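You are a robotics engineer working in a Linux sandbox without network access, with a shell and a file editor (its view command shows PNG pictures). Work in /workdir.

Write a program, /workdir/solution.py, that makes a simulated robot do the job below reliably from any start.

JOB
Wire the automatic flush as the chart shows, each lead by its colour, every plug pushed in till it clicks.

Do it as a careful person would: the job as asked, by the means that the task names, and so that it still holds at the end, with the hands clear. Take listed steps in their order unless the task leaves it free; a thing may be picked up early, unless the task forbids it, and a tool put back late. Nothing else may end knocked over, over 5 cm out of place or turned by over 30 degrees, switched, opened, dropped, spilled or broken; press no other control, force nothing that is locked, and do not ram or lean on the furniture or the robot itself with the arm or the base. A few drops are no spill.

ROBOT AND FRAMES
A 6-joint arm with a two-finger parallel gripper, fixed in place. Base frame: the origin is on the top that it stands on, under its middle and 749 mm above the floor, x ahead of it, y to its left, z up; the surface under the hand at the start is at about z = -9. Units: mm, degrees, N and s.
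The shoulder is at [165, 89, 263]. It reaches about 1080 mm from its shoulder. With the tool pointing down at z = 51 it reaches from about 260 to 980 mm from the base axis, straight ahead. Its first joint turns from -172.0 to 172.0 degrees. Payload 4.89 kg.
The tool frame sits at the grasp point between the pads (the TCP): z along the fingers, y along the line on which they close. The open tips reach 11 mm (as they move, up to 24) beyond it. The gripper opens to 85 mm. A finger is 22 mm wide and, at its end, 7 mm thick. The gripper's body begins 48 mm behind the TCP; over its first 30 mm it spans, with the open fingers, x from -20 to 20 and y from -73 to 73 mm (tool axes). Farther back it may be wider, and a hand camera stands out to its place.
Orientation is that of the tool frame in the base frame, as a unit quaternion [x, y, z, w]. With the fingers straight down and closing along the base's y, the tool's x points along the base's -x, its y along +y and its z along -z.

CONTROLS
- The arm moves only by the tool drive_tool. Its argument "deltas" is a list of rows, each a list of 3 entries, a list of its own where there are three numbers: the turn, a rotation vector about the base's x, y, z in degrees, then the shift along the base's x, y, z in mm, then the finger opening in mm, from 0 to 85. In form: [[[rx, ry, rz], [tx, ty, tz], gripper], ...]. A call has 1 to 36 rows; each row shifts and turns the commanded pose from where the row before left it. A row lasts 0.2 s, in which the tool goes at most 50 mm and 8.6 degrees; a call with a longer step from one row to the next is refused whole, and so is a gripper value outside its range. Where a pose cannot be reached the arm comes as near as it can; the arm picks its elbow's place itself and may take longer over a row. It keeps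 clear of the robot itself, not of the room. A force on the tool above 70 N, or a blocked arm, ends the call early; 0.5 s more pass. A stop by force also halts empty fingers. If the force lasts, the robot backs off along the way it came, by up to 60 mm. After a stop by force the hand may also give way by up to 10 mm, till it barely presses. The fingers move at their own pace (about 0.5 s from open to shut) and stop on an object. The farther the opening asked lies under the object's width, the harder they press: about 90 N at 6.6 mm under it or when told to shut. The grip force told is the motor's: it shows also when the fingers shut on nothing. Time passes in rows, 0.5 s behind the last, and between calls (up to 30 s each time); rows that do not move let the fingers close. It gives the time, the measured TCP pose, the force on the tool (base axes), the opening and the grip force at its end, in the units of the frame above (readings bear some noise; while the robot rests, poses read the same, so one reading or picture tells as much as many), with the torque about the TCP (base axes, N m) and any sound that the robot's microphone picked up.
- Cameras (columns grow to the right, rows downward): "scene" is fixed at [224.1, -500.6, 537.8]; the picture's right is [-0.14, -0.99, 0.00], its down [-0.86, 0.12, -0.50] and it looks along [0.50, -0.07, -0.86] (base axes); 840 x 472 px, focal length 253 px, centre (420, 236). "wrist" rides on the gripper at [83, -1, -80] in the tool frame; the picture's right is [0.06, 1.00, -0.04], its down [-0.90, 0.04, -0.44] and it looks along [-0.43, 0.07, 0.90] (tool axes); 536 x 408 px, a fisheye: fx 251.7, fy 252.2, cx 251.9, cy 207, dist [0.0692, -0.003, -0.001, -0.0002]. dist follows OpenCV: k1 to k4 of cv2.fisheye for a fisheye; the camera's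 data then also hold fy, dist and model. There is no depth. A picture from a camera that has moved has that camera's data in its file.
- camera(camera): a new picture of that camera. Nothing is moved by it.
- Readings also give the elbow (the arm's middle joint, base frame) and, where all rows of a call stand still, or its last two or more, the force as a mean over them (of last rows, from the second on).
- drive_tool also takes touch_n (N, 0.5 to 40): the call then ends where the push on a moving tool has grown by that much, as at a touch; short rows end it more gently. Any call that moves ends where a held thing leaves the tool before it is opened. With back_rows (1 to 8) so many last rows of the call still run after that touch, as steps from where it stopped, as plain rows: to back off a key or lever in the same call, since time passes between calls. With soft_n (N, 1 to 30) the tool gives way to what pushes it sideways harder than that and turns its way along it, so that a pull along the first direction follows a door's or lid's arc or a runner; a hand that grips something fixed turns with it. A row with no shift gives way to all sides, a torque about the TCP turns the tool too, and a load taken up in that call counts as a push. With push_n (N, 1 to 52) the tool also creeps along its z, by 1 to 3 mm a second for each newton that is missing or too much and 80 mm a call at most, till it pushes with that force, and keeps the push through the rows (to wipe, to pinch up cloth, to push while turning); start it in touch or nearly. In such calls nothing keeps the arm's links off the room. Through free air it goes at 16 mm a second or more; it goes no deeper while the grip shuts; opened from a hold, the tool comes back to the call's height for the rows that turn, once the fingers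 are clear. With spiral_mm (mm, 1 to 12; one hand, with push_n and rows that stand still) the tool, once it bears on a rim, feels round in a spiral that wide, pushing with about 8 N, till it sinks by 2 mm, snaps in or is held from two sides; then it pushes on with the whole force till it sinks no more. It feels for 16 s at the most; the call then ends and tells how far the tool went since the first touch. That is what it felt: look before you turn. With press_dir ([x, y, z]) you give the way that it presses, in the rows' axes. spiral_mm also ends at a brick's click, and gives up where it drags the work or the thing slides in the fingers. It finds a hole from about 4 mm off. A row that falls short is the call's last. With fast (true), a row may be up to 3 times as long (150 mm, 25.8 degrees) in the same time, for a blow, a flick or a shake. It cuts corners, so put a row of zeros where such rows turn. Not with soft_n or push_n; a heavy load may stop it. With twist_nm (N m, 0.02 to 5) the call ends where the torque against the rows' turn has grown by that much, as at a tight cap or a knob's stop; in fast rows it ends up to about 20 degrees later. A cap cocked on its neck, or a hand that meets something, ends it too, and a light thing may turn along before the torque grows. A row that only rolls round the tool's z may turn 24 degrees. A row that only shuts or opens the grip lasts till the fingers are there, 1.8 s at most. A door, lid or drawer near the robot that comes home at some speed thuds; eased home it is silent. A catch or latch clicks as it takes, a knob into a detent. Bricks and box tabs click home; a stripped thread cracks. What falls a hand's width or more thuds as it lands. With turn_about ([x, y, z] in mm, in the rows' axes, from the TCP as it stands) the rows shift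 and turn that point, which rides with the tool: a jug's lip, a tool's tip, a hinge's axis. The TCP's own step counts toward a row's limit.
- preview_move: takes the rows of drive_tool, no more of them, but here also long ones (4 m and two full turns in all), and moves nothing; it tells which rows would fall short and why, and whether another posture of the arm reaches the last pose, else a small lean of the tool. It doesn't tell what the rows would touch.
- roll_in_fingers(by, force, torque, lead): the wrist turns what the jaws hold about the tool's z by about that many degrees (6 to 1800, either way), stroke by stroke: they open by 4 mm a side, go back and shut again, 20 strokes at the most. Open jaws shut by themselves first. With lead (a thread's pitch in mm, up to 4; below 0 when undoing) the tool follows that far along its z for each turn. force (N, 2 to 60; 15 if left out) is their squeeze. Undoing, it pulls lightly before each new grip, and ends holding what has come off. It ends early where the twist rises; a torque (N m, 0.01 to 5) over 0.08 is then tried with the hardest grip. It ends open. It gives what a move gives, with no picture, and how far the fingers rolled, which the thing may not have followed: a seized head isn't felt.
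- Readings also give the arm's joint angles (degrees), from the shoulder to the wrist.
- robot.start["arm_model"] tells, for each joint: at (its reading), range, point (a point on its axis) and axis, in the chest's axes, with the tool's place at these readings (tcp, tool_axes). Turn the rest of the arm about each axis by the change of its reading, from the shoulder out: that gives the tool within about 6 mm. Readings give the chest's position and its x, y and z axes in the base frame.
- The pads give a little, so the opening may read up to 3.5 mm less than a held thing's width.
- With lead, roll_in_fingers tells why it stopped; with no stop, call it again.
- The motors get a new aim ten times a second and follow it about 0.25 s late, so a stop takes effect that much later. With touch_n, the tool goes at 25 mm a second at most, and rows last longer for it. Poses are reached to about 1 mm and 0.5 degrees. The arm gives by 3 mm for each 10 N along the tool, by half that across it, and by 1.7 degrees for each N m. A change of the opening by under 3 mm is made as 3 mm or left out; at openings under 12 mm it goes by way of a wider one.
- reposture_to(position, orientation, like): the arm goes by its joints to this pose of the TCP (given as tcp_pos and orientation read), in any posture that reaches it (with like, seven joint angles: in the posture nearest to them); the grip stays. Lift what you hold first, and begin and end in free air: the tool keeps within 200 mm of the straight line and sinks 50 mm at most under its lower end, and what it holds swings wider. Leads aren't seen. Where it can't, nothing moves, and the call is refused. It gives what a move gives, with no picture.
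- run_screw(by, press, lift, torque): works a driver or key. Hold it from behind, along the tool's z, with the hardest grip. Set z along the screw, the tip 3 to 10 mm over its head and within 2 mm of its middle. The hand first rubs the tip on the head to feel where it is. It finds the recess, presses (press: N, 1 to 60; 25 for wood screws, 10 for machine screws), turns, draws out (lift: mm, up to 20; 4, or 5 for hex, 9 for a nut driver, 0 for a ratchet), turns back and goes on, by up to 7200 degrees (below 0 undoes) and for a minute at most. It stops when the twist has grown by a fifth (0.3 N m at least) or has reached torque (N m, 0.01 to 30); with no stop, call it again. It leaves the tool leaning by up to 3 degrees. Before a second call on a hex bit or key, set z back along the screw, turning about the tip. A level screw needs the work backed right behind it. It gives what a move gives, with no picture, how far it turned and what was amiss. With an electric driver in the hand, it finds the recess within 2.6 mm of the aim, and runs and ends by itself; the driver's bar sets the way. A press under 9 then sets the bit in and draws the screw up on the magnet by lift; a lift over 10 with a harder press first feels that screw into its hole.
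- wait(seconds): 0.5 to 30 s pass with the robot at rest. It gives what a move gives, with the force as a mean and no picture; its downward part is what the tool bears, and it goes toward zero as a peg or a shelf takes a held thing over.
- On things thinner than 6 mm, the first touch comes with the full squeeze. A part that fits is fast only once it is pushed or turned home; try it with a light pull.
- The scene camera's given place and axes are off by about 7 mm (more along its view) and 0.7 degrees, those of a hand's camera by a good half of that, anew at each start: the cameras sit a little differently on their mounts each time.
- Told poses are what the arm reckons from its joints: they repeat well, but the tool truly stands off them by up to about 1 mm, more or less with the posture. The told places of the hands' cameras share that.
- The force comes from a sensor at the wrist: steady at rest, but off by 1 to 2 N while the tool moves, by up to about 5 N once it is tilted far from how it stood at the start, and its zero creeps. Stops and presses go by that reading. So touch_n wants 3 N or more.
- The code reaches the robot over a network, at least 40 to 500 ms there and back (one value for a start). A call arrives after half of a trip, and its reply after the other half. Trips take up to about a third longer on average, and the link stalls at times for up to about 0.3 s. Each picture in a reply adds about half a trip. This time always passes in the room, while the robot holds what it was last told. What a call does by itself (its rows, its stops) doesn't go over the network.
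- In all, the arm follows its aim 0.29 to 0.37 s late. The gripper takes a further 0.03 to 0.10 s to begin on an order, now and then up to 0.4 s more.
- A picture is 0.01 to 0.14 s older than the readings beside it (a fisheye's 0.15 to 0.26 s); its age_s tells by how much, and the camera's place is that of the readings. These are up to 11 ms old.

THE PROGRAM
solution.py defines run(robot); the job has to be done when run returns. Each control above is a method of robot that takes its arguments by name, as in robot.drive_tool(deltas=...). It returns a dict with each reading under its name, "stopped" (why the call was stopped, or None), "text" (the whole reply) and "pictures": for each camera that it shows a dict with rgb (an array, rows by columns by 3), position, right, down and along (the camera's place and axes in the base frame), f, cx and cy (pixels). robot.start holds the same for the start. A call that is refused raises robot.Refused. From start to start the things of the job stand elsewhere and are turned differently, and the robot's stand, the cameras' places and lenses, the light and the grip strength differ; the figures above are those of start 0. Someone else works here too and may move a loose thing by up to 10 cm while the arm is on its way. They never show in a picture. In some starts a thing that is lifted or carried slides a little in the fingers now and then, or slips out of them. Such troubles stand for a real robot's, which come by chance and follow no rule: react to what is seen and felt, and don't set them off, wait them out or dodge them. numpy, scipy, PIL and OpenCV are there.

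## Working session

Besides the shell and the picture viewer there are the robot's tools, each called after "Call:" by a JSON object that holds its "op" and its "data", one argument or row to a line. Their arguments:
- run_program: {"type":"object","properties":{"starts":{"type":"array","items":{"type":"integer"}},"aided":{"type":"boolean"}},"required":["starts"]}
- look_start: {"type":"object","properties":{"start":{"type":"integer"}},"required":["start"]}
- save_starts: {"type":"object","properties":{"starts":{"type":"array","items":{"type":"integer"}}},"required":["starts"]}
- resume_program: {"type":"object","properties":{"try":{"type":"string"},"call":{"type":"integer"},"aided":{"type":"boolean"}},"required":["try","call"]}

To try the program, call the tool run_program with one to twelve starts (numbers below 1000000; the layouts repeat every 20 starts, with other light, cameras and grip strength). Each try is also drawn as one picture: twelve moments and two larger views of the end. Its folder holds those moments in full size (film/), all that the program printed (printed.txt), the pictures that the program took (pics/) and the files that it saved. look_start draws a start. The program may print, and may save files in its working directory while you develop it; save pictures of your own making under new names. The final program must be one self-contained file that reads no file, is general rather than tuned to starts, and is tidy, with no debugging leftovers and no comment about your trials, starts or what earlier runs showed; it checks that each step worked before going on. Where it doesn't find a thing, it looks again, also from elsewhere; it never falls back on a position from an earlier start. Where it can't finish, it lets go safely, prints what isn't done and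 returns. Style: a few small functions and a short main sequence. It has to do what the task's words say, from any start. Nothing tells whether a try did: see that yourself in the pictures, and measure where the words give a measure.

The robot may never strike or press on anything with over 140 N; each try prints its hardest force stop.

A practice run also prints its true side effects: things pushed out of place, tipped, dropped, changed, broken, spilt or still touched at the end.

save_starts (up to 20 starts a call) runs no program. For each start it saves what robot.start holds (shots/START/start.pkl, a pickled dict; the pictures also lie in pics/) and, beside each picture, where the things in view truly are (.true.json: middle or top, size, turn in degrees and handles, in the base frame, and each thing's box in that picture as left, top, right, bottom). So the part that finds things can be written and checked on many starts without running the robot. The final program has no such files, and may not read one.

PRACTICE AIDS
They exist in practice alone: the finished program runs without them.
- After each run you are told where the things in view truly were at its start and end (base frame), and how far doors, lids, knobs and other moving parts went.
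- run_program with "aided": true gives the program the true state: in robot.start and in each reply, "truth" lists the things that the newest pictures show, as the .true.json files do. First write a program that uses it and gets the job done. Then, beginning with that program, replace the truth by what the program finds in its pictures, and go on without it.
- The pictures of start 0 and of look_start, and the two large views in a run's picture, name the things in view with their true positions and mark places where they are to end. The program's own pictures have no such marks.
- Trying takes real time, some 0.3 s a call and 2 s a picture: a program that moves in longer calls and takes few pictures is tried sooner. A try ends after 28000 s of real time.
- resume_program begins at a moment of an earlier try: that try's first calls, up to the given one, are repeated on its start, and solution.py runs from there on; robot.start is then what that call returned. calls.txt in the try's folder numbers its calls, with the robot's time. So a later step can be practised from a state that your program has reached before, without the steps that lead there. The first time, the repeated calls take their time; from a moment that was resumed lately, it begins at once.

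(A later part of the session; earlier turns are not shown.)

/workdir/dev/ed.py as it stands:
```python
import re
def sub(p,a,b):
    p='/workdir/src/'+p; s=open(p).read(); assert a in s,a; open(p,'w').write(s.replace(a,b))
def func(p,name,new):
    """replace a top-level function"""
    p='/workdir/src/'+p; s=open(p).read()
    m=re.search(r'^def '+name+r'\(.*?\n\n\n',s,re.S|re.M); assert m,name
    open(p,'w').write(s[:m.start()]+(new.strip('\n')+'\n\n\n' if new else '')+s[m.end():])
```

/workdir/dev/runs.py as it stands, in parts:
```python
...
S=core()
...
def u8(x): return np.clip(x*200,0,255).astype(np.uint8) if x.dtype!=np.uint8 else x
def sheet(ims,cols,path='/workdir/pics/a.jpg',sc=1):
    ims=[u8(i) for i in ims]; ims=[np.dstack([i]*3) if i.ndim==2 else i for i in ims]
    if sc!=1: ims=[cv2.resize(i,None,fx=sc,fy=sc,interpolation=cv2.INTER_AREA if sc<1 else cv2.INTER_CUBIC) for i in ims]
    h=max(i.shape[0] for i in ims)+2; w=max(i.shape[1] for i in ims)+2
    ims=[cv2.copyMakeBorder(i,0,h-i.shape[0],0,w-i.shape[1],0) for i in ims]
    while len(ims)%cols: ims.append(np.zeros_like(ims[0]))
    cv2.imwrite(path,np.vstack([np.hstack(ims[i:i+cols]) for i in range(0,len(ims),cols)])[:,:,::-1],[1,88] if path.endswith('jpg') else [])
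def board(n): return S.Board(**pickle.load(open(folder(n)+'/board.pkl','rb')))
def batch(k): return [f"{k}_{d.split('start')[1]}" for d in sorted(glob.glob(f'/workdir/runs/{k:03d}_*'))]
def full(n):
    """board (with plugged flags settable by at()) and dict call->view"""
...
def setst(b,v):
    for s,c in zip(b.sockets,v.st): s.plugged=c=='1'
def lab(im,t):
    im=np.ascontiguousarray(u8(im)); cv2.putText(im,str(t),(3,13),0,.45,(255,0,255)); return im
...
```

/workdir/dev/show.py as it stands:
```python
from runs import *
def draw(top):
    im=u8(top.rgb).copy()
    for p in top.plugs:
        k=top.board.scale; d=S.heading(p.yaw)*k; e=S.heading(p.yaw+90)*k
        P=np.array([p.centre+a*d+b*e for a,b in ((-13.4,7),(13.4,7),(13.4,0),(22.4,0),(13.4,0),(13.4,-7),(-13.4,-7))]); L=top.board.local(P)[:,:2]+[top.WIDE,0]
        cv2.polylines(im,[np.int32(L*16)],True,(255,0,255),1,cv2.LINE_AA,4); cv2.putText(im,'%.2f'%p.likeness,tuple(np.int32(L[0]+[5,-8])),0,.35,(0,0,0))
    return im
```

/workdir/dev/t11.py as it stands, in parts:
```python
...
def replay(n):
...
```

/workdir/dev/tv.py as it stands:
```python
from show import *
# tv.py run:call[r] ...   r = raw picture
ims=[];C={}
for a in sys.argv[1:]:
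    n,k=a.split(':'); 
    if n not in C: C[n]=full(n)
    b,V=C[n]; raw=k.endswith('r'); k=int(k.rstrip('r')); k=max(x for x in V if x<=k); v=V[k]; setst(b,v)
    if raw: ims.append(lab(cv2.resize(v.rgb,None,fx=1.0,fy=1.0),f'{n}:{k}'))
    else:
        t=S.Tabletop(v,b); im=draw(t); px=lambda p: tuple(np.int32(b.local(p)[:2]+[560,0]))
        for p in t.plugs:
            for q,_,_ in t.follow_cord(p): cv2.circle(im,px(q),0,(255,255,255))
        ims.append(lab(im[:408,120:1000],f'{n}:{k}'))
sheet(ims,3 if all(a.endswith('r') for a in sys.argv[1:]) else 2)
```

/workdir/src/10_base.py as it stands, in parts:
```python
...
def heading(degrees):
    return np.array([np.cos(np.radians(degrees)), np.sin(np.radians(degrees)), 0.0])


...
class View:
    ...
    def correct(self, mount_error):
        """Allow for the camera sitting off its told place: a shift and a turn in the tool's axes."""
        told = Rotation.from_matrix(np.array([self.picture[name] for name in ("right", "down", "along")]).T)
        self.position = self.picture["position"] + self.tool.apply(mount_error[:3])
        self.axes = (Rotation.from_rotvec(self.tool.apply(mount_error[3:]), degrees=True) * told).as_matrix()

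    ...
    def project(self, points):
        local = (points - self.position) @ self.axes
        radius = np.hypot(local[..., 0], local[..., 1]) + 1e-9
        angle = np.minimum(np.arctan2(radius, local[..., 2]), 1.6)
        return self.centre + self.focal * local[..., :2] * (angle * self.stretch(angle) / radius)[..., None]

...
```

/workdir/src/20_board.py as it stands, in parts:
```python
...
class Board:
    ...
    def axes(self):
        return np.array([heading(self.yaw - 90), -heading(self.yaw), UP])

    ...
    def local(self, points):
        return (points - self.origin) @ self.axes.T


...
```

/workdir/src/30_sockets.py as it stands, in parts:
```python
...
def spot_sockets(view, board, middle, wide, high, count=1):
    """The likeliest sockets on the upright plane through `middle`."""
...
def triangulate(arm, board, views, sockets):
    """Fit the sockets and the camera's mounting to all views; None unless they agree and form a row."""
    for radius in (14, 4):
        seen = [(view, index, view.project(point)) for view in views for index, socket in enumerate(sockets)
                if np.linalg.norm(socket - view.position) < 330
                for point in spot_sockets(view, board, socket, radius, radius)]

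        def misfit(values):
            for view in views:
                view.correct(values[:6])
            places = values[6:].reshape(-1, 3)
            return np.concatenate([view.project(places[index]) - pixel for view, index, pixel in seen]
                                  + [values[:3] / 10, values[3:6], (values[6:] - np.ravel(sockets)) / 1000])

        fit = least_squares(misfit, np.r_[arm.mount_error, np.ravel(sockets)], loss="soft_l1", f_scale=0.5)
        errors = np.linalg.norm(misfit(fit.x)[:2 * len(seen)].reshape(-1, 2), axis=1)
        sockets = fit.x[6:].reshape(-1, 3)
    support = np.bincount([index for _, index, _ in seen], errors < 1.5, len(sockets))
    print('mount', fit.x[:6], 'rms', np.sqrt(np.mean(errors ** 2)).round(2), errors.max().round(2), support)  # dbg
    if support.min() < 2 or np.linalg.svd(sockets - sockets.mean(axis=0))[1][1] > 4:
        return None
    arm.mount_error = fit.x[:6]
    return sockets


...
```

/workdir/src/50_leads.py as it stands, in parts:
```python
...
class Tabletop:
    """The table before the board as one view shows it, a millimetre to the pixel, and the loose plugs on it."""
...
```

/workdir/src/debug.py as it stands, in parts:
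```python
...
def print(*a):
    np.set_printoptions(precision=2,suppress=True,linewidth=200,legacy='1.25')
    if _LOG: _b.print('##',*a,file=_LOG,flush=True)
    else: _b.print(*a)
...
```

View /workdir/pics/a.jpg

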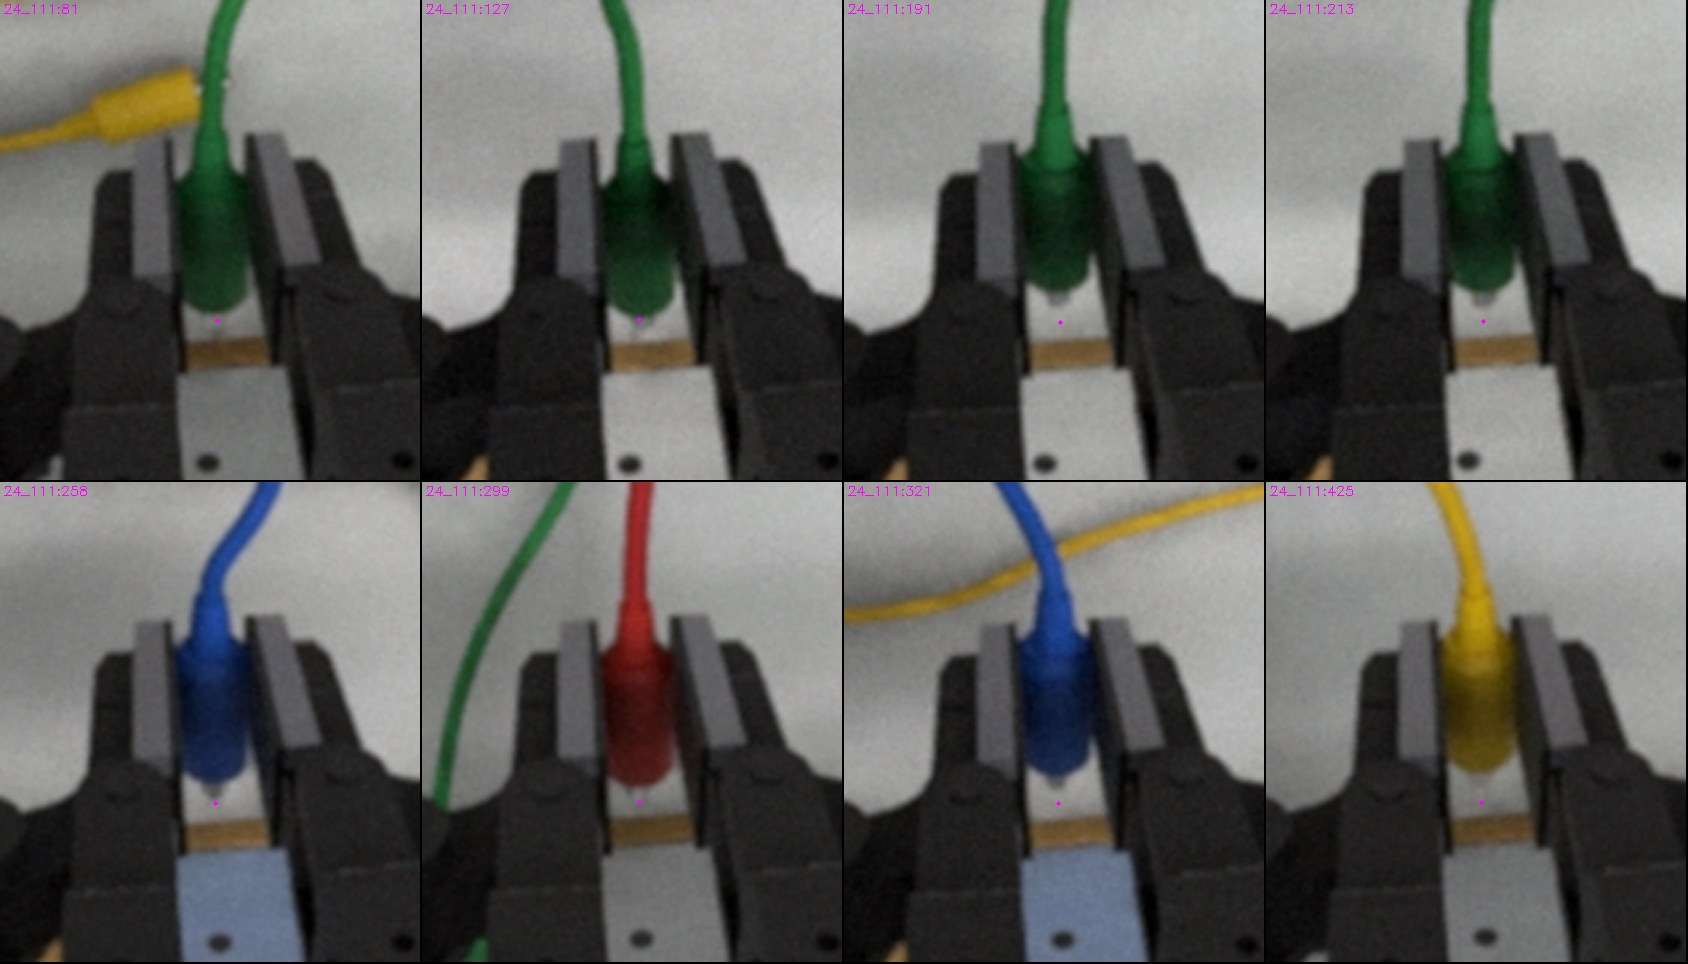

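```bash
cd /workdir/dev; for d in ../runs/02[34]_*; do echo "$(basename $d) $(grep -E '## (mount|table)' $d/log.txt | sed -E 's/## //; s/([0-9]\.[0-9]{2})[0-9]+/\1/g' | tr '\n' ' ')"; done; python sm.py 23 24 | grep -E "==|True" | sed -E 's/.* (-?[0-9]+) 1[0-9][0-9] [a-z]+ 0 0 True.* n([-0-9.None]+)( [A-Za-z]+\([0-9]+N [-0-9.,]+ ([0-9.]+)>([0-9.]+))?.*/[\1 n\2 \4]/' | tr '\n' ' ' | sed 's/==/\n/g' | cut -c1-330
```

```text
023_start61 mount [-1.42  5.05 -0.   -0.06  0.03 -0.38] rms 0.19 0.43 [3. 6. 6. 5. 4. 6. 6. 3.] table -8.28 guess -9.58 
023_start62 mount [ 2.75  4.95  0.51  0.31 -0.05 -0.41] rms 0.28 0.97 [3. 6. 6. 4. 5. 6. 6. 3.] table -4.28 guess -3.43 
023_start64 mount [ 0.18 -2.83 -0.26 -0.02 -0.02 -0.12] rms 0.22 0.46 [3. 6. 5. 4. 5. 6. 6. 3.] table -7.08 guess -4.18 
023_start65 mount [-1.3  -1.15  3.74 -0.35  0.25  0.09] rms 0.15 0.32 [3. 6. 5. 4. 4. 4. 6. 3.] table -1.38 guess -2.24 
023_start68 mount [ 2.26  1.41 -5.71 -0.11  0.02  0.42] rms 0.14 0.27 [3. 6. 6. 4. 4. 6. 6. 3.] table -8.18 guess -5.99 
023_start72 mount [-3.2   3.31  3.31 -0.09  0.06 -0.17] rms 0.26 0.56 [3. 6. 4. 4. 4. 5. 6. 3.] table -2.28 guess -2.04 
023_start74 mount [-4.6   2.34  2.64 -0.    0.4  -0.44] rms 0.21 0.65 [3. 6. 5. 4. 4. 5. 6. 3.] table -9.48 guess -7.71 
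023_start76 mount [-2.26  1.56  3.79  0.2   0.37  0.27] rms 0.17 0.36 [3. 6. 5. 4. 4. 6. 6. 3.] table -7.38 guess -6.58 
023_start77 mount [ 1.65  1.7  -4.21  0.19 -0.34 -0.35] rms 0.14 0.22 [3. 6. 6. 4. 5. 6. 6. 3.] table -10.18 guess -10.46 
023_start78 mount [-2.92  1.6   0.59 -0.13 -0.15  0.31] rms 0.14 0.29 [3. 6. 6. 4. 4. 4. 6. 3.] table -1.78 guess -3.21 
023_start79 mount [ 5.26  2.67 -7.75 -0.01 -0.22  0.14] rms 0.14 0.29 [3. 6. 5. 4. 4. 5. 6. 3.] 
024_start100 mount [ 8.8   3.15 -7.87  0.13 -0.09 -0.17] rms 0.17 0.47 [3. 6. 6. 5. 5. 6. 6. 3.] table -9.38 guess -9.38 
024_start103 mount [-0.33 -3.17 -3.37 -0.1  -0.29 -0.21] rms 0.17 0.34 [3. 6. 6. 5. 4. 6. 6. 3.] table -1.88 guess -2.63 
024_start106 mount [ 0.06  4.22 -8.01  0.14 -0.36  0.29] rms 0.21 0.4 [3. 6. 6. 4. 5. 6. 6. 3.] table -1.18 guess -0.20 
024_start107 mount [ 1.82  0.61 -2.63 -0.12 -0.36 -0.29] rms 0.17 0.41 [3. 6. 6. 4. 4. 6. 6. 3.] table -9.78 guess -9.91 
024_start109 mount [ 1.04  6.07 -0.88 -0.15 -0.26 -0.12] rms 0.16 0.36 [3. 6. 5. 4. 4. 6. 6. 3.] table -1.28 guess 0.28 
024_start110 mount [ 3.42  0.4  -0.37 -0.06 -0.46 -0.32] rms 0.22 0.59 [3. 6. 6. 4. 4. 5. 6. 3.] table -5.38 guess -4.87 
024_start111 mount [ 0.17 -3.02 -4.18 -0.01 -0.18  0.08] rms 0.15 0.29 [2. 3. 4. 4. 4. 4. 3. 3.] table -8.08 guess -7.27 
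024_start113 mount [ 2.23 -1.49 -0.94  0.65  0.31  0.29] rms 0.21 0.84 [3. 6. 6. 4. 4. 5. 6. 3.] table -6.58 guess -5.41 
024_start115 mount [-2.11 -3.38  3.09 -0.59 -0.27  0.05] rms 0.17 0.28 [3. 6. 5. 4. 4. 5. 6. 3.] table -5.58 guess -6.23 
024_start119 mount [-2.26  2.05  5.26 -0.16  0.19 -0.14] rms 0.29 0.61 [3. 3. 6. 4. 4. 4. 6. 3.] table -3.68 guess -3.83 

 23_61 [108 n-0.75 27.4] [128 n-0.25 27.5] [-69 n-1.75 29.8] [-82 n-0.75 27.6] [-79 n-1.25 28.4] [-121 n-1.75 27.6] [-63 n-1.75 28.1] [-158 n-0.5 30.0] 
 23_62 [64 n-1.75 29.4] [68 n-1.0 31.2] [-101 n-1.25 30.2] [-26 n-3.25 27.7] [123 n-1.25 30.4] [126 n-1.0 28.2] [-85 n-1.75 27.9] [-117 n-1.75 27.6] 
 23_64 [-31 n-1.75 24.9] [-52 n-0.5 24.7] [74 n-2.0 29.1] [-24 n-1.75 22.9] [-68 n0.0 26.5] [-122 n1.25 31.1] [148 n-0.25 31.6] [131 n-0.5 32.1] 
 23_65 [-105 n-0.75 29.3] [-62 n-1.5 27.4] [67 n-0.75 29.1] [-53 n-0.5 30.7] [109 n0.0 29.6] [-131 n0.25 29.8] [-74 n-1.75 28.1] [-80 n-1.25 27.1] 
 23_68 [-93 n-1.5 27.7] [-129 n-2.25 29.3] [91 n-1.25 30.8] [123 n-1.5 30.2] [75 n-1.75 29.0] [4 n-2.0 28.0] [-124 n-0.5 27.7] [-179 n-1.0 28.3] 
 23_72 [-108 n0.0 25.9] [-87 n-0.5 31.4] [-59 n-2.0 29.6] [-106 n2.25 31.5] [42 n-1.25 29.5] [138 n0.25 31.0] [-51 n-0.5 26.1] [-52 n-1.0 25.7] 
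 23_74 [-73 n-0.75 30.2] [-118 n-2.0 28.9] [78 n-1.25 28.9] [-148 n-0.75 30.7] [-75 n-0.75 29.8] [-103 n0.0 30.6] [-149 n-0.5 29.4] [144 n-1.5 29.1] 
 23_76 [94 n-1.5 26.9] [129 n-1.25 27.1] [-69 n-1.5 27.6] [-44 n-2.0 28.5] 223 blue -33 131 95 131 blue 0 0 True 0 e 0 to 6 w14.1 [230 carry 14.1  5: touch a] x [-39 n-1.75 28.8] [-62 n-1.0 27.6] [96 n-2.25 27.2] [69 n-0.75 27.6] 
 23_77 [-115 n-0.5 31.1] [-149 n0.25 31.3] [-86 n0.5 30.8] [-101 n-0.25 28.7] [81 n-0.75 27.7] [162 n0.0 31.7] [-10 n0.75 29.2] [-10 n-1.5 28.2] [116 n-0.5 27.4] 
 23_78 [68 n-1.25 29.9] [29 n-1.5 26.0] [-41 n-1.0 27.6] [-112 n0.25 30.8] [113 n-1.0 29.7] [103 n-0.75 29.7] [-123 n-0.25 26.6] [-179 n-0.25 27.8] 
 23_79 
 24_100 [77 n-0.75 26.4] [50 n-0.5 29.0] [-91 n0.25 26.3] [-136 n0.5 27.6] [-65 n-0.75 29.5] [-98 n-0.25 27.6] [72 n-1.0 30.1] [118 n0.5 28.2] 
 24_103 [6 n-2.0 26.1] [72 n-1.5 26.8] [-103 n-1.25 27.3] [113 n-0.5 29.9] [-27 n-1.25 28.2] [-88 n-2.0 29.6] 
 24_106 [81 n-0.5 30.2] [68 n-0.25 30.2] [-126 n-1.25 29.4] [-43 n-2.0 29.7] [104 n-0.5 28.7] [-171 n-1.0 27.6] [-152 n-1.0 28.9] [-137 n-1.25 28.1] 
 24_107 [-88 n-3.5 28.7] [51 n-2.0 28.1] [101 n-1.0 30.3] [-155 n-2.5 26.7] [38 n-1.5 26.8] [148 n-1.75 30.4] [-129 n-2.5 29.6] [-115 n-1.75 30.7] 
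 24_109 [-93 n-1.25 29.9] [152 n0.0 31.5] [-106 n-0.75 29.0] [-113 n1.5 32.1] [84 n0.25 31.3] [39 n-1.0 29.8] [28 n-1.5 30.4] [-149 n-0.5 31.7] 
 24_110 [-85 n0.0 30.3] [-55 n-1.75 29.1] [94 n0.25 31.3] [82 n-0.5 30.1] [65 n-0.5 27.6] [-84 n-0.5 28.0] [-69 n-1.0 30.5] [-102 n-0.25 31.6] 
 24_111 [-92 n-3.5 31.8] [-123 n-1.25 33.3] [18 n-8.25 ] [4 n-7.5 ] [-0 n-7.0 ] [106 n-6.5 ] [-63 n-4.5 ] [8 n-7.25 ] [23 n-8.0 ] [28 n-7.75 ] [73 n-7.75 ] [18 n-8.0 ] [0 n-8.0 ] [-9 n-7.5 ] [-12 n-7.25 ] [54 n-7.75 ] [23 n-5.75 ] [-14 n-6.5 ] [12 n-7.5 ] [64 n-8.0 ] 
 24_113 [123 n-1.25 28.7] [51 n-1.5 28.7] [-17 n-2.0 29.5] [51 n-1.25 28.3] [37 n-1.5 30.5] [75 n-1.75 30.4] [-84 n1.0 29.2] [-81 n-1.0 29.9] 
 24_115 [-95 n-1.0 26.9] [-40 n-0.5 27.2] [76 n-0.75 27.2] [71 n-1.25 26.4] [42 n-0.75 25.9] [60 n-0.25 27.9] [-93 n-2.25 25.9] [-89 n0.75 28.5] 
 24_119 [-101 n0.5 31.0] [-112 n1.25 31.7] [128 n-0.25 28.9] [71 n-1.0 29.7] [91 n1.0 29.6] [-145 n1.75 30.5] [-18 n1.25 28.6] [-129 n1.25 27.7] 
```

```bash
cd /workdir/dev; cat > t16.py <<'EOF'
from runs import *
b,V=full('24_111')
print(b.scale,b.yaw,b.origin,[b.local(s.position) for s in b.sockets])
T0=np.array([[491,-326],[530,-275],[498,-156],[542,-221],[720,-238],[633,-341],[381,-337],[343,-364]])
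T1=np.array([[470,-262],[601,-214],[330,-189],[510,-276],[275,-286],[496,-280],[557,-155]])
for k,T in((50,T0),(53,T0),(72,T0),(119,T0),(160,T0),(248,T0),(271,T0),(290,T0),(611,T1),(630,T1),(633,T1)):
    v=V[max(x for x in V if x<=k)]; setst(b,v); t=S.Tabletop(v,b)
    o=[]
    for p in t.plugs:
        d=p.centre[:2]-T; i=np.linalg.norm(d,axis=1).argmin()
        if np.linalg.norm(d[i])<12: o.append(f"{p.colour[0]}{i} {d[i].round(1)}")
    print(k,v.rec['who'][-32:],*o)
EOF
python t16.py; python tv.py 24_111:72r 24_111:119r 24_111:182r 24_111:204r 24_111:226r 24_111:248r; cat ../runs/024_start111/printed.txt | head -5; sed -n 183,196p ../runs/024_start111/calls.txt | cut -c1-200
```

```text
0.9647843773375183 269.2334286114726 [ 525.29 -419.85   -8.09] [array([-352.45,    0.08,   51.48]), array([-207.83,    0.56,   50.33]), array([-69.46,  -0.26,  51.17]), array([-23.17,  -0.12,  50.79]), array([23.15, -0.02, 50.4 ]), array([69.46,  0.17, 50.05]), array([207.91,  -0.49,  51.64]), array([352.38,   0.08,  50.64])]
50 wire/overview/look_from/look r2 [ 2.2 -1.7] r3 [ 1.5 -1.8] y1 [ 2.9 -0.3] y0 [3.2 1.5] g5 [-0.2  0.6] g4 [-1.6 -2.2] b6 [4.5 1.9] b7 [5.2 2.6]
53 se_grasp/close_up/look_from/look r3 [-2.5 -5.9] y1 [ 3.6 -3.1] y0 [ 2.5 -1.3] g4 [-5.2 -6. ] g5 [-3.9 -2.7] b6 [ 1.5 -1.4] b7 [ 2.7 -1.1]
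72 se_grasp/close_up/look_from/look r3 [ 4.2 -5.4] y1 [ 6.2 -2.9] y0 [ 7.8 -0.1] g4 [-0.9 -5. ] g5 [ 1.5 -0.9]
119 se_grasp/close_up/look_from/look r2 [ 3.4 -3.2] r3 [ 3.1 -3.1] y1 [7.  0.7] y0 [7.6 3.3]
160 wire/overview/look_from/look r3 [-8.7 -1.1] r2 [ 2.2 -1.7] y1 [ 2.6 -0. ] y0 [3.7 1.8] b6 [5.3 2. ]
248 se_grasp/close_up/look_from/look y0 [ 2.4 -1.4] y1 [ 3.  -3.1] b6 [ 2.8 -1.6]
271 se_grasp/close_up/look_from/look r3 [-9.5 -5. ] y1 [ 2.9 -3.1] y0 [ 0.6 -1.8]
290 se_grasp/close_up/look_from/look r2 [ 2.  -3.6] r3 [-9.  -2.1] y1 [ 2.4 -0.9]
611 se_grasp/close_up/look_from/look r3 [-0.4 -0.9] b5 [-1.1 10.2]
630 wire/overview/look_from/look g4 [2.9 9.5]
633 se_grasp/close_up/look_from/look r5 [4.2 2.4] r2 [ 5.2 -5.3] b5 [-11.6  -2.4]
183 397.1 s drive_tool
184 398.2 s drive_tool
185 400.9 s drive_tool
186 403.4 s drive_tool
187 404.5 s drive_tool
188 407.7 s drive_tool
189 416.5 s drive_tool
190 416.6 s camera
191 417.6 s drive_tool
192 428.7 s drive_tool
193 431.3 s drive_tool
194 433.0 s drive_tool
195 434.1 s drive_tool
196 436.9 s drive_tool
```

View /workdir/pics/a.jpg

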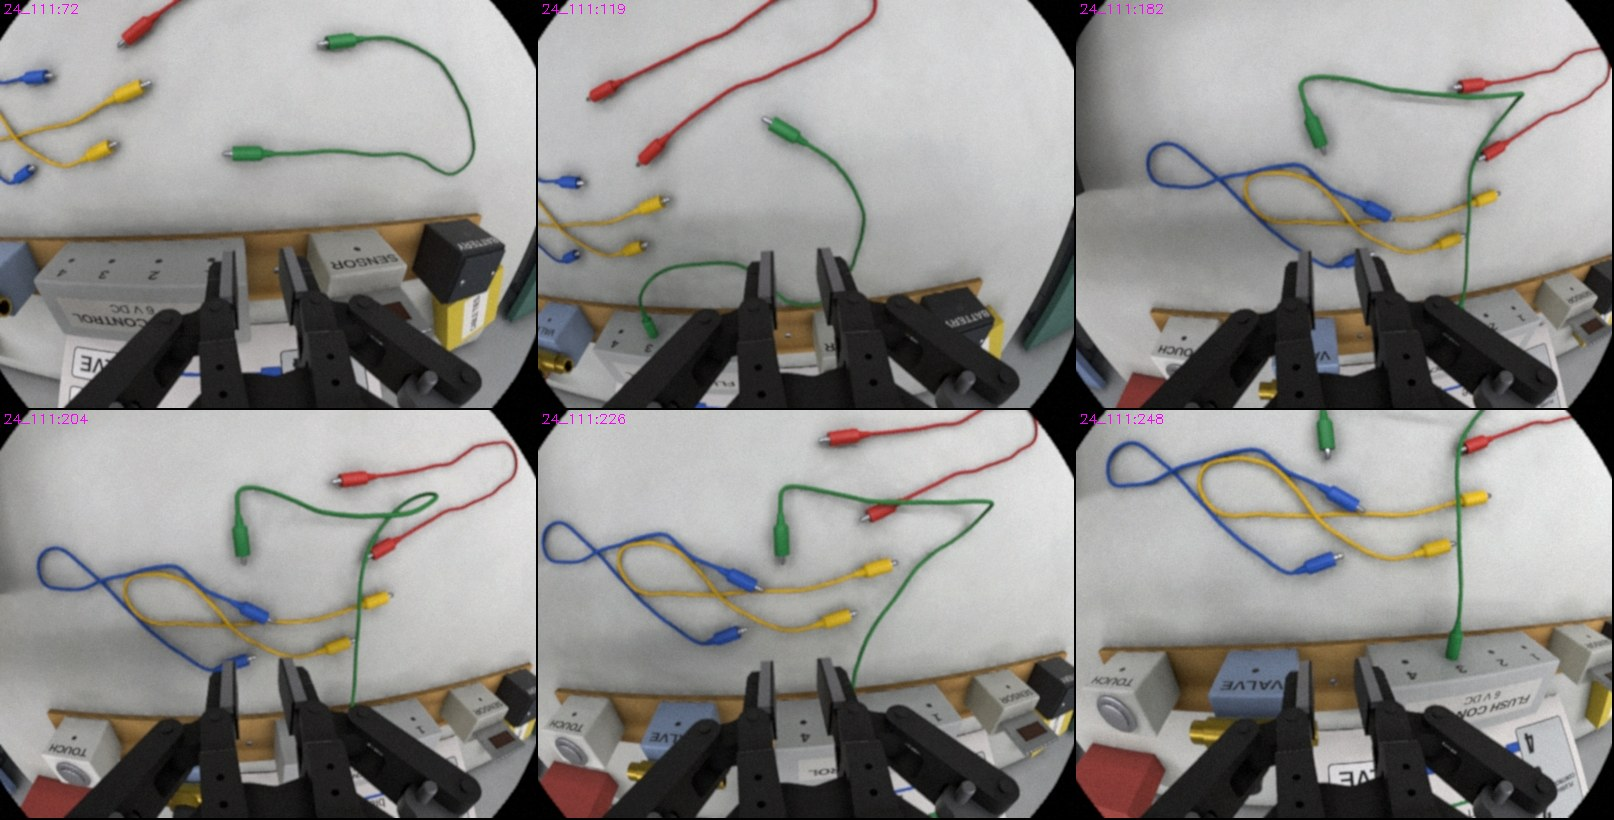

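```bash
cd /workdir/dev; cat > t17.py <<'EOF'
from runs import *
from scipy.optimize import least_squares
def obs_sockets(b,V):
    vs=[v for v in V.values() if 'find_sockets' in v.rec['who']]
    return [(v,i,v.project(p)) for v in vs for i,s in enumerate(b.sockets) if np.linalg.norm(s.position-v.position)<330 for p in S.spot_sockets(v,b,s.position,4,4)]
def setcam(v,x):
    v.correct(x[:6]); v.focal=np.array([v.picture['f'],v.picture['fy']])*(1+x[6]/100); v.centre=np.array([v.picture['cx'],v.picture['cy']])+x[7:9]
def fit(b,O,P,free):
    w=np.r_[.1,.1,.1,1,1,1,np.where(free,.05,100)]*.3
    def f(x):
        for v in {o[0] for o in O+P}: setcam(v,x)
        s=x[9:].reshape(-1,3)
        return np.concatenate([v.project(s[i])-px for v,i,px in O]+[(v.project(p)-px)*.2 for v,p,px in P]+[x[:9]*w])
    r=least_squares(f,np.r_[np.zeros(9),np.ravel([s.position for s in b.sockets])])
    sd=np.sqrt(np.diag(np.linalg.inv(r.jac.T@r.jac)))*.15
    e=r.fun
    return f"{r.x[:9]} sd {sd[:9].round(1)} rms {np.sqrt(2*np.mean(e[:2*len(O)]**2)):.2f} {5*np.sqrt(2*np.mean(e[2*len(O):-9]**2)) if P else 0:.2f}"
if __name__=='__main__':
  b,V=full('24_111')
  T0=np.array([[491,-326],[530,-275],[498,-156],[542,-221],[720,-238],[633,-341],[381,-337],[343,-364]])
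  P=[]
  for k in(50,53,72,119):
    v=V[max(x for x in V if x<=k)]; setst(b,v); t=S.Tabletop(v,b)
    for p in t.plugs:
        d=p.centre[:2]-T0; i=np.linalg.norm(d,axis=1).argmin()
        if np.linalg.norm(d[i])<10: P.append((v,np.r_[T0[i],-1.],v.project(p.centre)))
  O=obs_sockets(b,V)
  print({k:v.picture[k] for k in('f','fy','cx','cy','dist')})
  for free in([0,0,0],[1,0,0],[1,1,1]):
    print(free,'sock',fit(b,O,[],free)); print(free,'+plugs',fit(b,O,P,free))
  for v in V.values():
    if 'find_sockets' in v.rec['who']: print(v.rec['n'],b.local(v.position).round(),v.picture.get('age_s'),[i for u,i,_ in O if u is v])
EOF
python t17.py
```

```text
{'f': 261.6, 'fy': 262.2, 'cx': 259.8, 'cy': 204.7, 'dist': array([ 0.01,  0.02, -0.  , -0.  ])}
[0, 0, 0] sock [ 2.32 -3.18 -8.44  0.01 -0.25  0.19 -0.    0.   -0.  ] sd [0.9 0.5 1.8 0.1 0.1 0.2 0.  0.  0. ] rms 0.12 0.00
[0, 0, 0] +plugs [  3.74  -2.69 -10.22   0.38  -0.39  -0.19  -0.     0.     0.  ] sd [0.4 0.3 0.3 0.1 0.1 0.1 0.  0.  0. ] rms 0.17 1.85
[1, 0, 0] sock [ 2.16 -3.17 -7.97  0.01 -0.24  0.18 -0.51  0.   -0.  ] sd [1.  0.5 2.3 0.1 0.1 0.2 1.6 0.  0. ] rms 0.12 0.00
[1, 0, 0] +plugs [ 3.43 -2.6  -9.42  0.38 -0.39 -0.19 -0.27  0.    0.  ] sd [0.6 0.4 1.2 0.1 0.1 0.1 0.4 0.  0. ] rms 0.17 1.85
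[1, 1, 1] sock [ 2.19 -3.12 -8.02 -0.09 -0.23  0.14 -0.5   0.54 -0.1 ] sd [1.1 0.6 2.3 0.4 0.5 0.3 1.6 2.2 2.3] rms 0.12 0.00
[1, 1, 1] +plugs [ 3.34 -2.67 -9.67  0.43 -0.72 -0.13 -0.24 -0.24  1.61] sd [0.6 0.4 1.3 0.4 0.3 0.1 0.4 1.9 1.2] rms 0.16 1.84
11 [ 14. 229. 152.] 0.197 [2, 3, 4, 5]
14 [-106.  155.  223.] 0.183 [2, 3, 4, 5]
17 [ 12.  90. 256.] 0.178 [2, 3, 4, 5]
20 [124. 131. 223.] 0.184 [2, 3, 4, 5]
23 [-260.  159.  202.] 0.199 [0, 1]
26 [-181.  158.  204.] 0.202 [1]
29 [-322.  140.  240.] 0.184 [0, 1]
32 [283. 166. 203.] 0.194 [6, 7]
35 [345. 132. 241.] 0.197 [6, 7]
38 [202. 180. 204.] 0.182 [6, 7]
```

```bash
cd /workdir/dev; cat > t18.py <<'EOF'
from t17 import *
from multiprocessing import Pool
def plug_obs(b,V,maxn=7):
    P=[]
    for v in [v for v in V.values() if 'close_up' in v.rec['who']][:maxn]:
        setst(b,v); t=S.Tabletop(v,b)
        T=np.array([q['centre'] for q in v.rec['truth'] or [] if 'plug' in q['name']])
        for p in t.plugs:
            if not len(T): continue
            d=p.centre-T; i=np.linalg.norm(d,axis=1).argmin()
            if np.linalg.norm(d[i])<10 and p.likeness>1.15 and abs(d[i,2])<1.5 and np.linalg.norm((p.centre-v.position)[:2])<200: P.append((v,T[i],v.project(p.centre),p.yaw))
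    return P
def fit2(b,O,P,prior):
    w=np.r_[np.ones(3)/prior,1,1,1]
    def f(x):
        for v in {o[0] for o in O+P}: v.correct(x[:6])
        s=x[7:].reshape(-1,3)
        return np.concatenate([v.project(s[i])-px for v,i,px in O]+[(v.project(p+x[6]*S.heading(y))-px)*.3 for v,p,px,y in P]+[x[:6]*w,x[6:7]*.01])
    r=least_squares(f,np.r_[np.zeros(7),np.ravel([s.position for s in b.sockets])],loss='soft_l1',f_scale=.5)
    return r.x[:7],np.sqrt(np.diag(np.linalg.inv(r.jac.T@r.jac)))[:3]*.15,r.x[7:].reshape(-1,3)
def one(n):
    b,V=full(n); P=plug_obs(b,V); O=obs_sockets(b,V)
    t=fit2(b,O,P,100)
    return f"{n} {len(P)} true {t[0][[0,1,2,6]]} "+' '.join(f"p{p} {(fit2(b,O,[],p)[0]-t[0])[:3].round(1)}" for p in(10,25,100))+f" sd {fit2(b,O,[],100)[1]}"
if __name__=='__main__':
  with Pool(2) as p:
    for l in p.map(one,[n for n in batch(int(sys.argv[1])) if n!='23_79']): print(l)
EOF
time python t18.py 23
```

```text
23_61 37 true [-1.5   4.95  0.23  0.9 ] p10 [ 0.1  0.1 -0.2] p25 [ 0.1  0.1 -0.2] p100 [ 0.   0.1 -0.2] sd [0.2  0.15 0.14]
23_62 29 true [2.75 5.25 0.66 1.11] p10 [ 0.  -0.1 -0.1] p25 [ 0.  -0.1 -0. ] p100 [ 0. -0. -0.] sd [0.18 0.15 0.14]
23_64 31 true [ 0.21 -2.72 -0.23  1.64] p10 [-0.  -0.1 -0. ] p25 [-0.  -0.1 -0. ] p100 [-0.  -0.1 -0. ] sd [0.19 0.14 0.14]
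23_65 22 true [-1.11 -1.08  3.9   0.91] p10 [-0.2 -0.1 -0.2] p25 [-0.2 -0.1 -0.1] p100 [-0.2 -0.1 -0.1] sd [0.2  0.17 0.14]
23_68 30 true [ 2.05  1.34 -5.87  1.23] p10 [0.2 0.1 0.2] p25 [0.2 0.1 0.1] p100 [0.2 0.1 0.1] sd [0.19 0.16 0.14]
23_72 28 true [-2.85  3.08  3.84  1.25] p10 [-0.4  0.2 -0.5] p25 [-0.4  0.2 -0.5] p100 [-0.4  0.3 -0.5] sd [0.22 0.18 0.14]
23_74 31 true [-4.57  1.91  2.86  1.14] p10 [-0.   0.4 -0.2] p25 [-0.1  0.4 -0.2] p100 [-0.1  0.4 -0.2] sd [0.23 0.15 0.13]
23_76 32 true [-2.28  1.61  3.84  1.19] p10 [ 0.  -0.1 -0. ] p25 [-0. -0. -0.] p100 [-0. -0. -0.] sd [0.22 0.16 0.13]
23_77 24 true [ 1.9   1.68 -3.99  0.88] p10 [-0.2  0.  -0.2] p25 [-0.2  0.  -0.2] p100 [-0.2  0.  -0.2] sd [0.22 0.16 0.14]
23_78 18 true [-3.06  1.72  0.63  0.58] p10 [ 0.1 -0.1 -0. ] p25 [ 0.1 -0.1 -0. ] p100 [ 0.1 -0.  -0. ] sd [0.22 0.18 0.14]
real	1m2.083s
user	1m47.199s
sys	0m1.455s
```

```bash
cd /workdir/dev; python - <<'EOF'
from ed import *
f='30_sockets.py'
sub(f,'for radius in (14, 4):','for radius in (14, 14, 4):')
sub(f,'values[:3] / 10,','values[:3] / 30,')
sub(f,"errors.max().round(2), support)  # dbg","errors.max().round(2), support, np.sqrt(np.diag(np.linalg.inv(fit.jac.T @ fit.jac)))[:3])  # dbg")
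EOF
cat > t19.py <<'EOF'
from t11 import *
import io,contextlib,time
from multiprocessing import Pool
def one(n):
    o=io.StringIO(); t=time.process_time()
    with contextlib.redirect_stdout(o): replay(n)
    return n+' '+o.getvalue().strip()+f' {time.process_time()-t:.1f}s'
with Pool(2) as p:
    for l in p.map(one,[n for a in sys.argv[1:] for n in batch(int(a))]): print(l)
EOF
python t19.py 23 24
```

```text
23_61 mount [-1.43  5.07 -0.02 -0.05  0.03 -0.38] rms 0.19 0.44 [3. 6. 6. 5. 4. 6. 6. 3.] [1.36 1.01 0.94] 2.0s
23_62 mount [ 2.85  5.24  0.61  0.37 -0.08 -0.4 ] rms 0.24 1.01 [3. 6. 6. 4. 4. 6. 6. 3.] [1.23 1.01 0.96] 1.9s
23_64 mount [ 0.18 -2.86 -0.26 -0.02 -0.02 -0.12] rms 0.22 0.47 [3. 6. 5. 4. 5. 6. 6. 3.] [1.26 0.93 0.93] 1.7s
23_65 mount [-1.31 -1.16  3.75 -0.35  0.25  0.09] rms 0.15 0.31 [3. 6. 5. 4. 4. 4. 6. 3.] [1.32 1.12 0.94] 2.0s
23_68 mount [ 2.27  1.44 -5.73 -0.11  0.02  0.42] rms 0.15 0.29 [3. 6. 6. 4. 4. 6. 6. 3.] [1.29 1.07 0.91] 1.8s
23_72 mount [-3.24  3.32  3.33 -0.09  0.07 -0.17] rms 0.26 0.56 [3. 6. 4. 4. 4. 5. 6. 3.] [1.44 1.17 0.96] 2.1s
23_74 mount [-4.66  2.34  2.65 -0.01  0.41 -0.44] rms 0.21 0.66 [3. 6. 5. 4. 4. 5. 6. 3.] [1.52 1.02 0.85] 1.9s
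23_76 mount [-2.27  1.57  3.8   0.21  0.37  0.27] rms 0.17 0.37 [3. 6. 5. 4. 4. 6. 6. 3.] [1.49 1.05 0.85] 1.7s
23_77 mount [ 1.67  1.71 -4.23  0.19 -0.34 -0.34] rms 0.14 0.22 [3. 6. 6. 4. 5. 6. 6. 3.] [1.45 1.08 0.94] 2.0s
23_78 mount [-2.97  1.66  0.6  -0.12 -0.14  0.32] rms 0.14 0.28 [3. 6. 6. 4. 4. 4. 6. 3.] [1.47 1.18 0.92] 1.7s
23_79 mount [ 5.31  2.72 -7.75  0.   -0.23  0.14] rms 0.13 0.28 [3. 6. 5. 4. 4. 5. 6. 3.] [1.35 1.02 0.94] 1.4s
24_100 mount [ 8.81  3.18 -7.89  0.13 -0.09 -0.17] rms 0.17 0.47 [3. 6. 6. 5. 5. 6. 6. 3.] [1.28 0.93 1.09] 1.9s
24_103 mount [-0.37 -3.19 -3.41 -0.11 -0.29 -0.21] rms 0.17 0.36 [3. 6. 6. 5. 4. 6. 6. 3.] [1.3 1.  1. ] 2.0s
24_106 mount [ 0.05  4.25 -8.03  0.15 -0.36  0.29] rms 0.21 0.4 [3. 6. 6. 4. 5. 6. 6. 3.] [1.4  1.05 0.95] 1.9s
24_107 mount [ 1.83  0.63 -2.64 -0.11 -0.36 -0.29] rms 0.17 0.38 [3. 6. 6. 4. 4. 6. 6. 3.] [1.32 1.12 1.01] 1.6s
24_109 mount [ 1.05  6.12 -0.9  -0.14 -0.27 -0.12] rms 0.16 0.36 [3. 6. 5. 4. 4. 6. 6. 3.] [1.36 1.02 0.88] 2.1s
24_110 mount [ 3.46  0.4  -0.36 -0.06 -0.46 -0.32] rms 0.22 0.59 [3. 6. 6. 4. 4. 5. 6. 3.] [1.37 1.07 0.97] 1.6s
24_111 mount [-10.25  -2.06  19.84  -0.14  -0.26  -0.51] rms 0.6 1.65 [2. 3. 4. 4. 5. 5. 3. 3.] [2.34 2.4  2.7 ] 2.5s
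24_113 mount [ 2.29 -1.51 -0.93  0.64  0.3   0.29] rms 0.2 0.76 [3. 6. 6. 4. 4. 5. 6. 3.] [1.39 1.03 0.85] 2.0s
24_115 mount [-2.14 -3.41  3.09 -0.59 -0.27  0.05] rms 0.17 0.27 [3. 6. 5. 4. 4. 5. 6. 3.] [1.48 1.08 0.88] 1.7s
24_119 mount [-2.75  2.65  5.48 -0.01  0.26 -0.09] rms 0.32 0.72 [3. 6. 6. 4. 4. 5. 6. 3.] [1.41 1.03 0.98] 1.8s
```

```bash
cd /workdir/dev; cat > t20.py <<'EOF'
from runs import *
b,V=full('24_111'); ims=[];pat=[]
for k in(11,14,17,20,23,32):
    v=V[k]; v.correct(np.array([3.4,-2.7,-9.8,.1,-.3,0])); im=np.ascontiguousarray(u8(v.rgb))
    for s in b.sockets:
        cv2.circle(im,tuple(np.int32(v.project(s.position))),7,(255,0,255) if np.linalg.norm(s.position-v.position)<330 else (0,255,255),1)
    ims.append(lab(im,k))
sheet(ims,3)
EOF
python t20.py
```

```text
(no output)
```

View /workdir/pics/a.jpg

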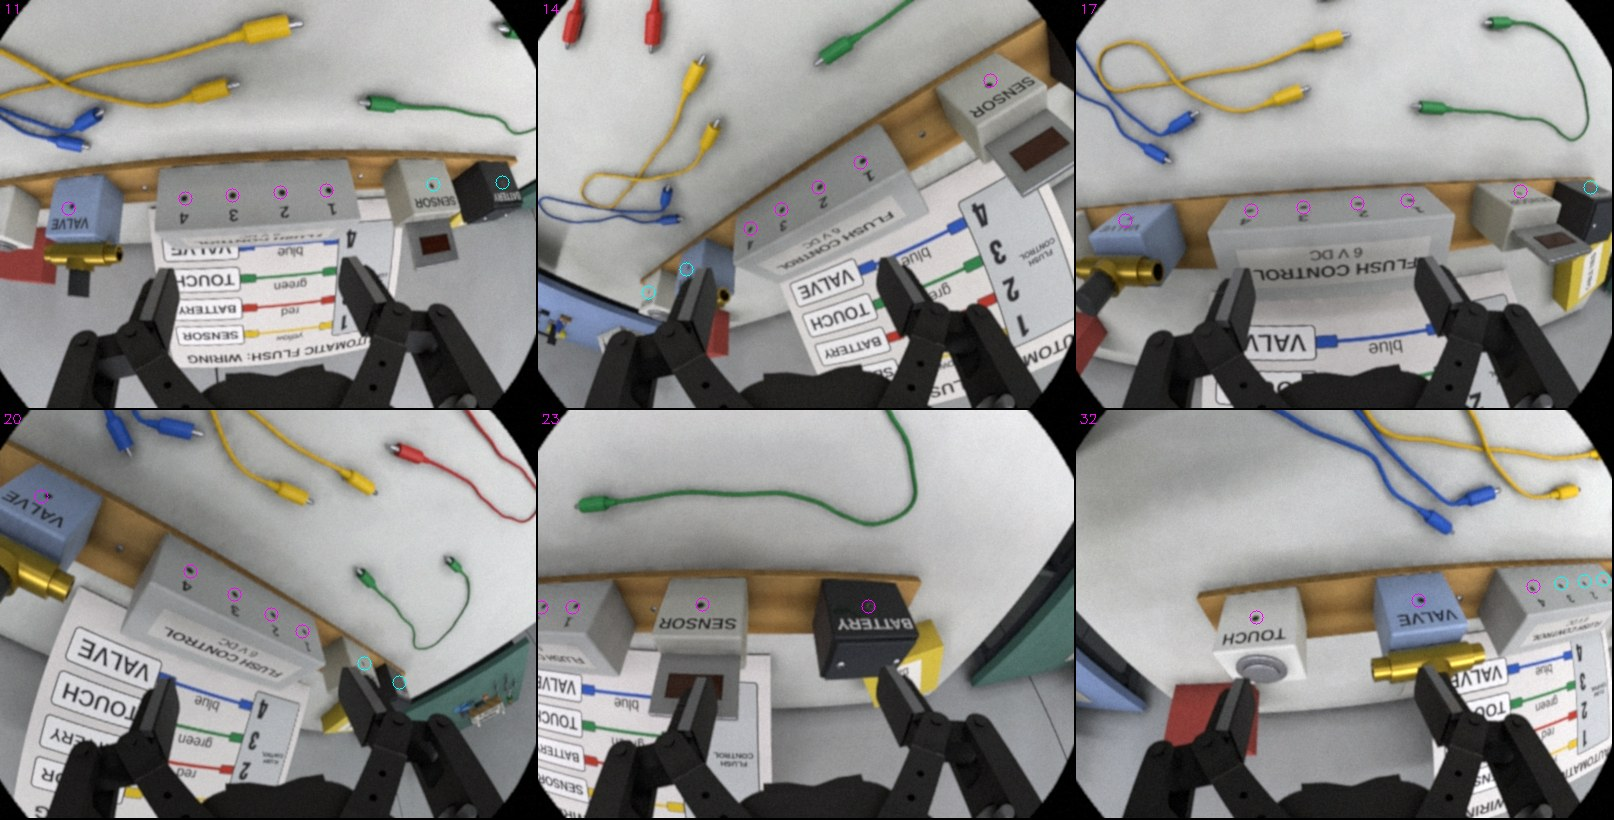

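```bash
cd /workdir/dev; cat > t21.py <<'EOF'
from t11 import *
import inspect
src=open('/workdir/src/30_sockets.py').read()
src=src.replace("        sockets = fit.x[6:].reshape(-1, 3)\n","        print(radius,'moved',(fit.x[6:].reshape(-1,3)-sockets)@board.axes[1],fit.x[:6],[(v.rec['n'],i,e.round(1)) for (v,i,_),e in zip(seen,errors) if e>.5 or (i in(2,3,4,5))!=(v.rec['n']<21)])\n        sockets = fit.x[6:].reshape(-1, 3)\n")
exec(src,S.__dict__)
for n in sys.argv[1:]: replay(n)
EOF
python t21.py 24_111 24_119 24_100; grep Board ../runs/024_start111/log.txt
```

```text
14 moved [-4.9  -2.65 -6.4  -6.36 -5.42 -4.72 -9.34 -6.32] [-5.67  0.47 11.83  0.06 -0.41  1.42] [(11, 3, 0.5), (14, 2, 0.9), (14, 5, 0.5), (17, 2, 0.8), (17, 4, 0.7), (17, 5, 1.0), (23, 1, 0.9), (23, 3, 3.9), (26, 2, 6.0), (32, 7, 0.8)]
14 moved [ 0.66 -0.64  0.7   0.04 -0.04 -0.09  0.83  0.22] [-3.25  1.12 16.3   0.44 -1.8   0.71] [(11, 2, 0.8), (11, 4, 0.7), (11, 5, 1.8), (14, 2, 1.5), (17, 2, 1.0), (17, 4, 1.1), (17, 5, 2.0), (20, 2, 0.6), (20, 3, 0.7), (20, 4, 0.5), (20, 5, 1.8), (23, 1, 1.0), (23, 3, 3.4), (26, 1, 0.6), (26, 2, 3.2), (29, 1, 1.4), (32, 4, 3.2), (32, 5, 3.1), (32, 7, 1.1), (35, 6, 0.7), (38, 3, 19.3), (38, 4, 11.8), (38, 5, 3.1), (38, 7, 0.7)]
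4 moved [ 0.18 -1.73  0.64  0.84 -0.59 -1.56  1.37 -1.73] [-10.25  -2.06  19.84  -0.14  -0.26  -0.51] [(11, 5, 0.5), (17, 2, 1.1), (17, 4, 0.7), (17, 5, 1.6), (23, 1, 0.8), (32, 4, 0.2), (32, 5, 0.8), (32, 6, 0.8), (32, 7, 0.8), (38, 5, 1.4)]
mount [-10.25  -2.06  19.84  -0.14  -0.26  -0.51] rms 0.6 1.65 [2. 3. 4. 4. 5. 5. 3. 3.] [2.34 2.4  2.7 ]
14 moved [6.97 4.98 6.08 4.03 3.78 3.83 5.91 3.21] [-1.1  -1.26  1.28 -0.95  0.12 -0.45] [(23, 2, 0.5), (23, 3, 0.5), (23, 4, 0.5), (23, 5, 0.5), (23, 6, 0.8), (26, 2, 0.4), (26, 3, 0.8), (26, 4, 0.2), (26, 5, 0.2), (29, 2, 1.3), (29, 3, 0.2), (29, 4, 0.3), (29, 5, 0.3), (32, 2, 0.1), (32, 3, 0.7), (32, 4, 0.7), (32, 5, 0.1), (32, 6, 3.0), (38, 2, 1.3), (38, 3, 4.4), (50, 4, 10.1), (50, 6, 0.6)]
14 moved [-0.72  1.14 -1.09  0.55  0.26  0.83 -1.38  0.39] [-3.05  2.16  5.   -0.1   0.4  -0.15] [(23, 2, 0.3), (23, 3, 0.7), (23, 4, 0.5), (23, 5, 0.5), (23, 6, 0.5), (26, 2, 0.2), (26, 3, 0.2), (26, 4, 0.3), (26, 5, 0.3), (29, 2, 0.3), (29, 3, 0.2), (29, 4, 0.7), (29, 5, 0.5), (29, 6, 1.0), (32, 2, 0.1), (32, 3, 0.3), (32, 4, 0.5), (32, 5, 0.4), (35, 2, 0.3), (38, 1, 0.6), (38, 2, 0.4), (38, 3, 6.5), (44, 5, 0.6), (50, 4, 16.9)]
4 moved [-0.11 -0.36 -0.08  0.12  0.49 -0.14 -0.12  0.11] [-2.75  2.65  5.48 -0.01  0.26 -0.09] [(23, 2, 0.4), (23, 3, 0.4), (23, 4, 0.5), (23, 5, 0.5), (23, 6, 0.7), (26, 2, 0.1), (26, 3, 0.2), (26, 4, 0.2), (26, 5, 0.1), (29, 2, 0.3), (29, 3, 0.3), (29, 4, 0.5), (29, 5, 0.6), (29, 6, 0.7), (32, 2, 0.0), (32, 3, 0.0), (32, 4, 0.2), (32, 5, 0.2), (35, 2, 0.3), (38, 2, 0.1), (44, 5, 0.1)]
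mount [-2.75  2.65  5.48 -0.01  0.26 -0.09] rms 0.32 0.72 [3. 6. 6. 4. 4. 5. 6. 3.] [1.41 1.03 0.98]
14 moved [6.64 6.56 5.92 5.83 5.9  5.48 5.14 4.35] [ 8.69  3.47 -7.76  0.18 -0.07 -0.14] [(11, 1, 0.4), (11, 6, 0.1), (14, 1, 0.3), (17, 1, 0.3), (17, 6, 0.1), (20, 6, 0.2), (23, 2, 0.1), (23, 3, 0.0), (26, 2, 0.2), (32, 4, 0.5), (32, 5, 0.2), (38, 4, 8.3), (38, 5, 0.2)]
14 moved [-0.01  0.18  0.14 -0.24 -0.24  0.13  0.18  0.04] [ 8.97  3.47 -7.97  0.18 -0.12 -0.15] [(11, 1, 0.5), (11, 6, 0.1), (14, 1, 0.1), (17, 1, 0.2), (17, 6, 0.1), (20, 6, 0.2), (23, 2, 0.2), (23, 3, 0.4), (26, 2, 0.1), (26, 3, 4.0), (32, 4, 0.1), (32, 5, 0.1), (38, 5, 0.2)]
4 moved [ 0.03 -0.01 -0.11  0.21  0.01 -0.02 -0.17 -0.05] [ 8.81  3.18 -7.89  0.13 -0.09 -0.17] [(11, 1, 0.5), (11, 6, 0.1), (14, 1, 0.2), (17, 1, 0.2), (17, 6, 0.1), (20, 6, 0.1), (23, 2, 0.1), (23, 3, 0.0), (26, 2, 0.1), (32, 4, 0.1), (32, 5, 0.1), (38, 5, 0.2)]
mount [ 8.81  3.18 -7.89  0.13 -0.09 -0.17] rms 0.17 0.47 [3. 6. 6. 5. 5. 6. 6. 3.] [1.28 0.93 1.09]
## rough 0.5259507 Board(origin=array([ 522.37, -413.64,    0.  ]), yaw=-91.3987482066111, length=840.0000000000001, scale=1.0, sockets=())
## 0.9302822 Board(origin=array([ 530.37, -413.8 ,    0.  ]), yaw=-91.1487482066111, length=840.0, scale=1.0, sockets=())
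```

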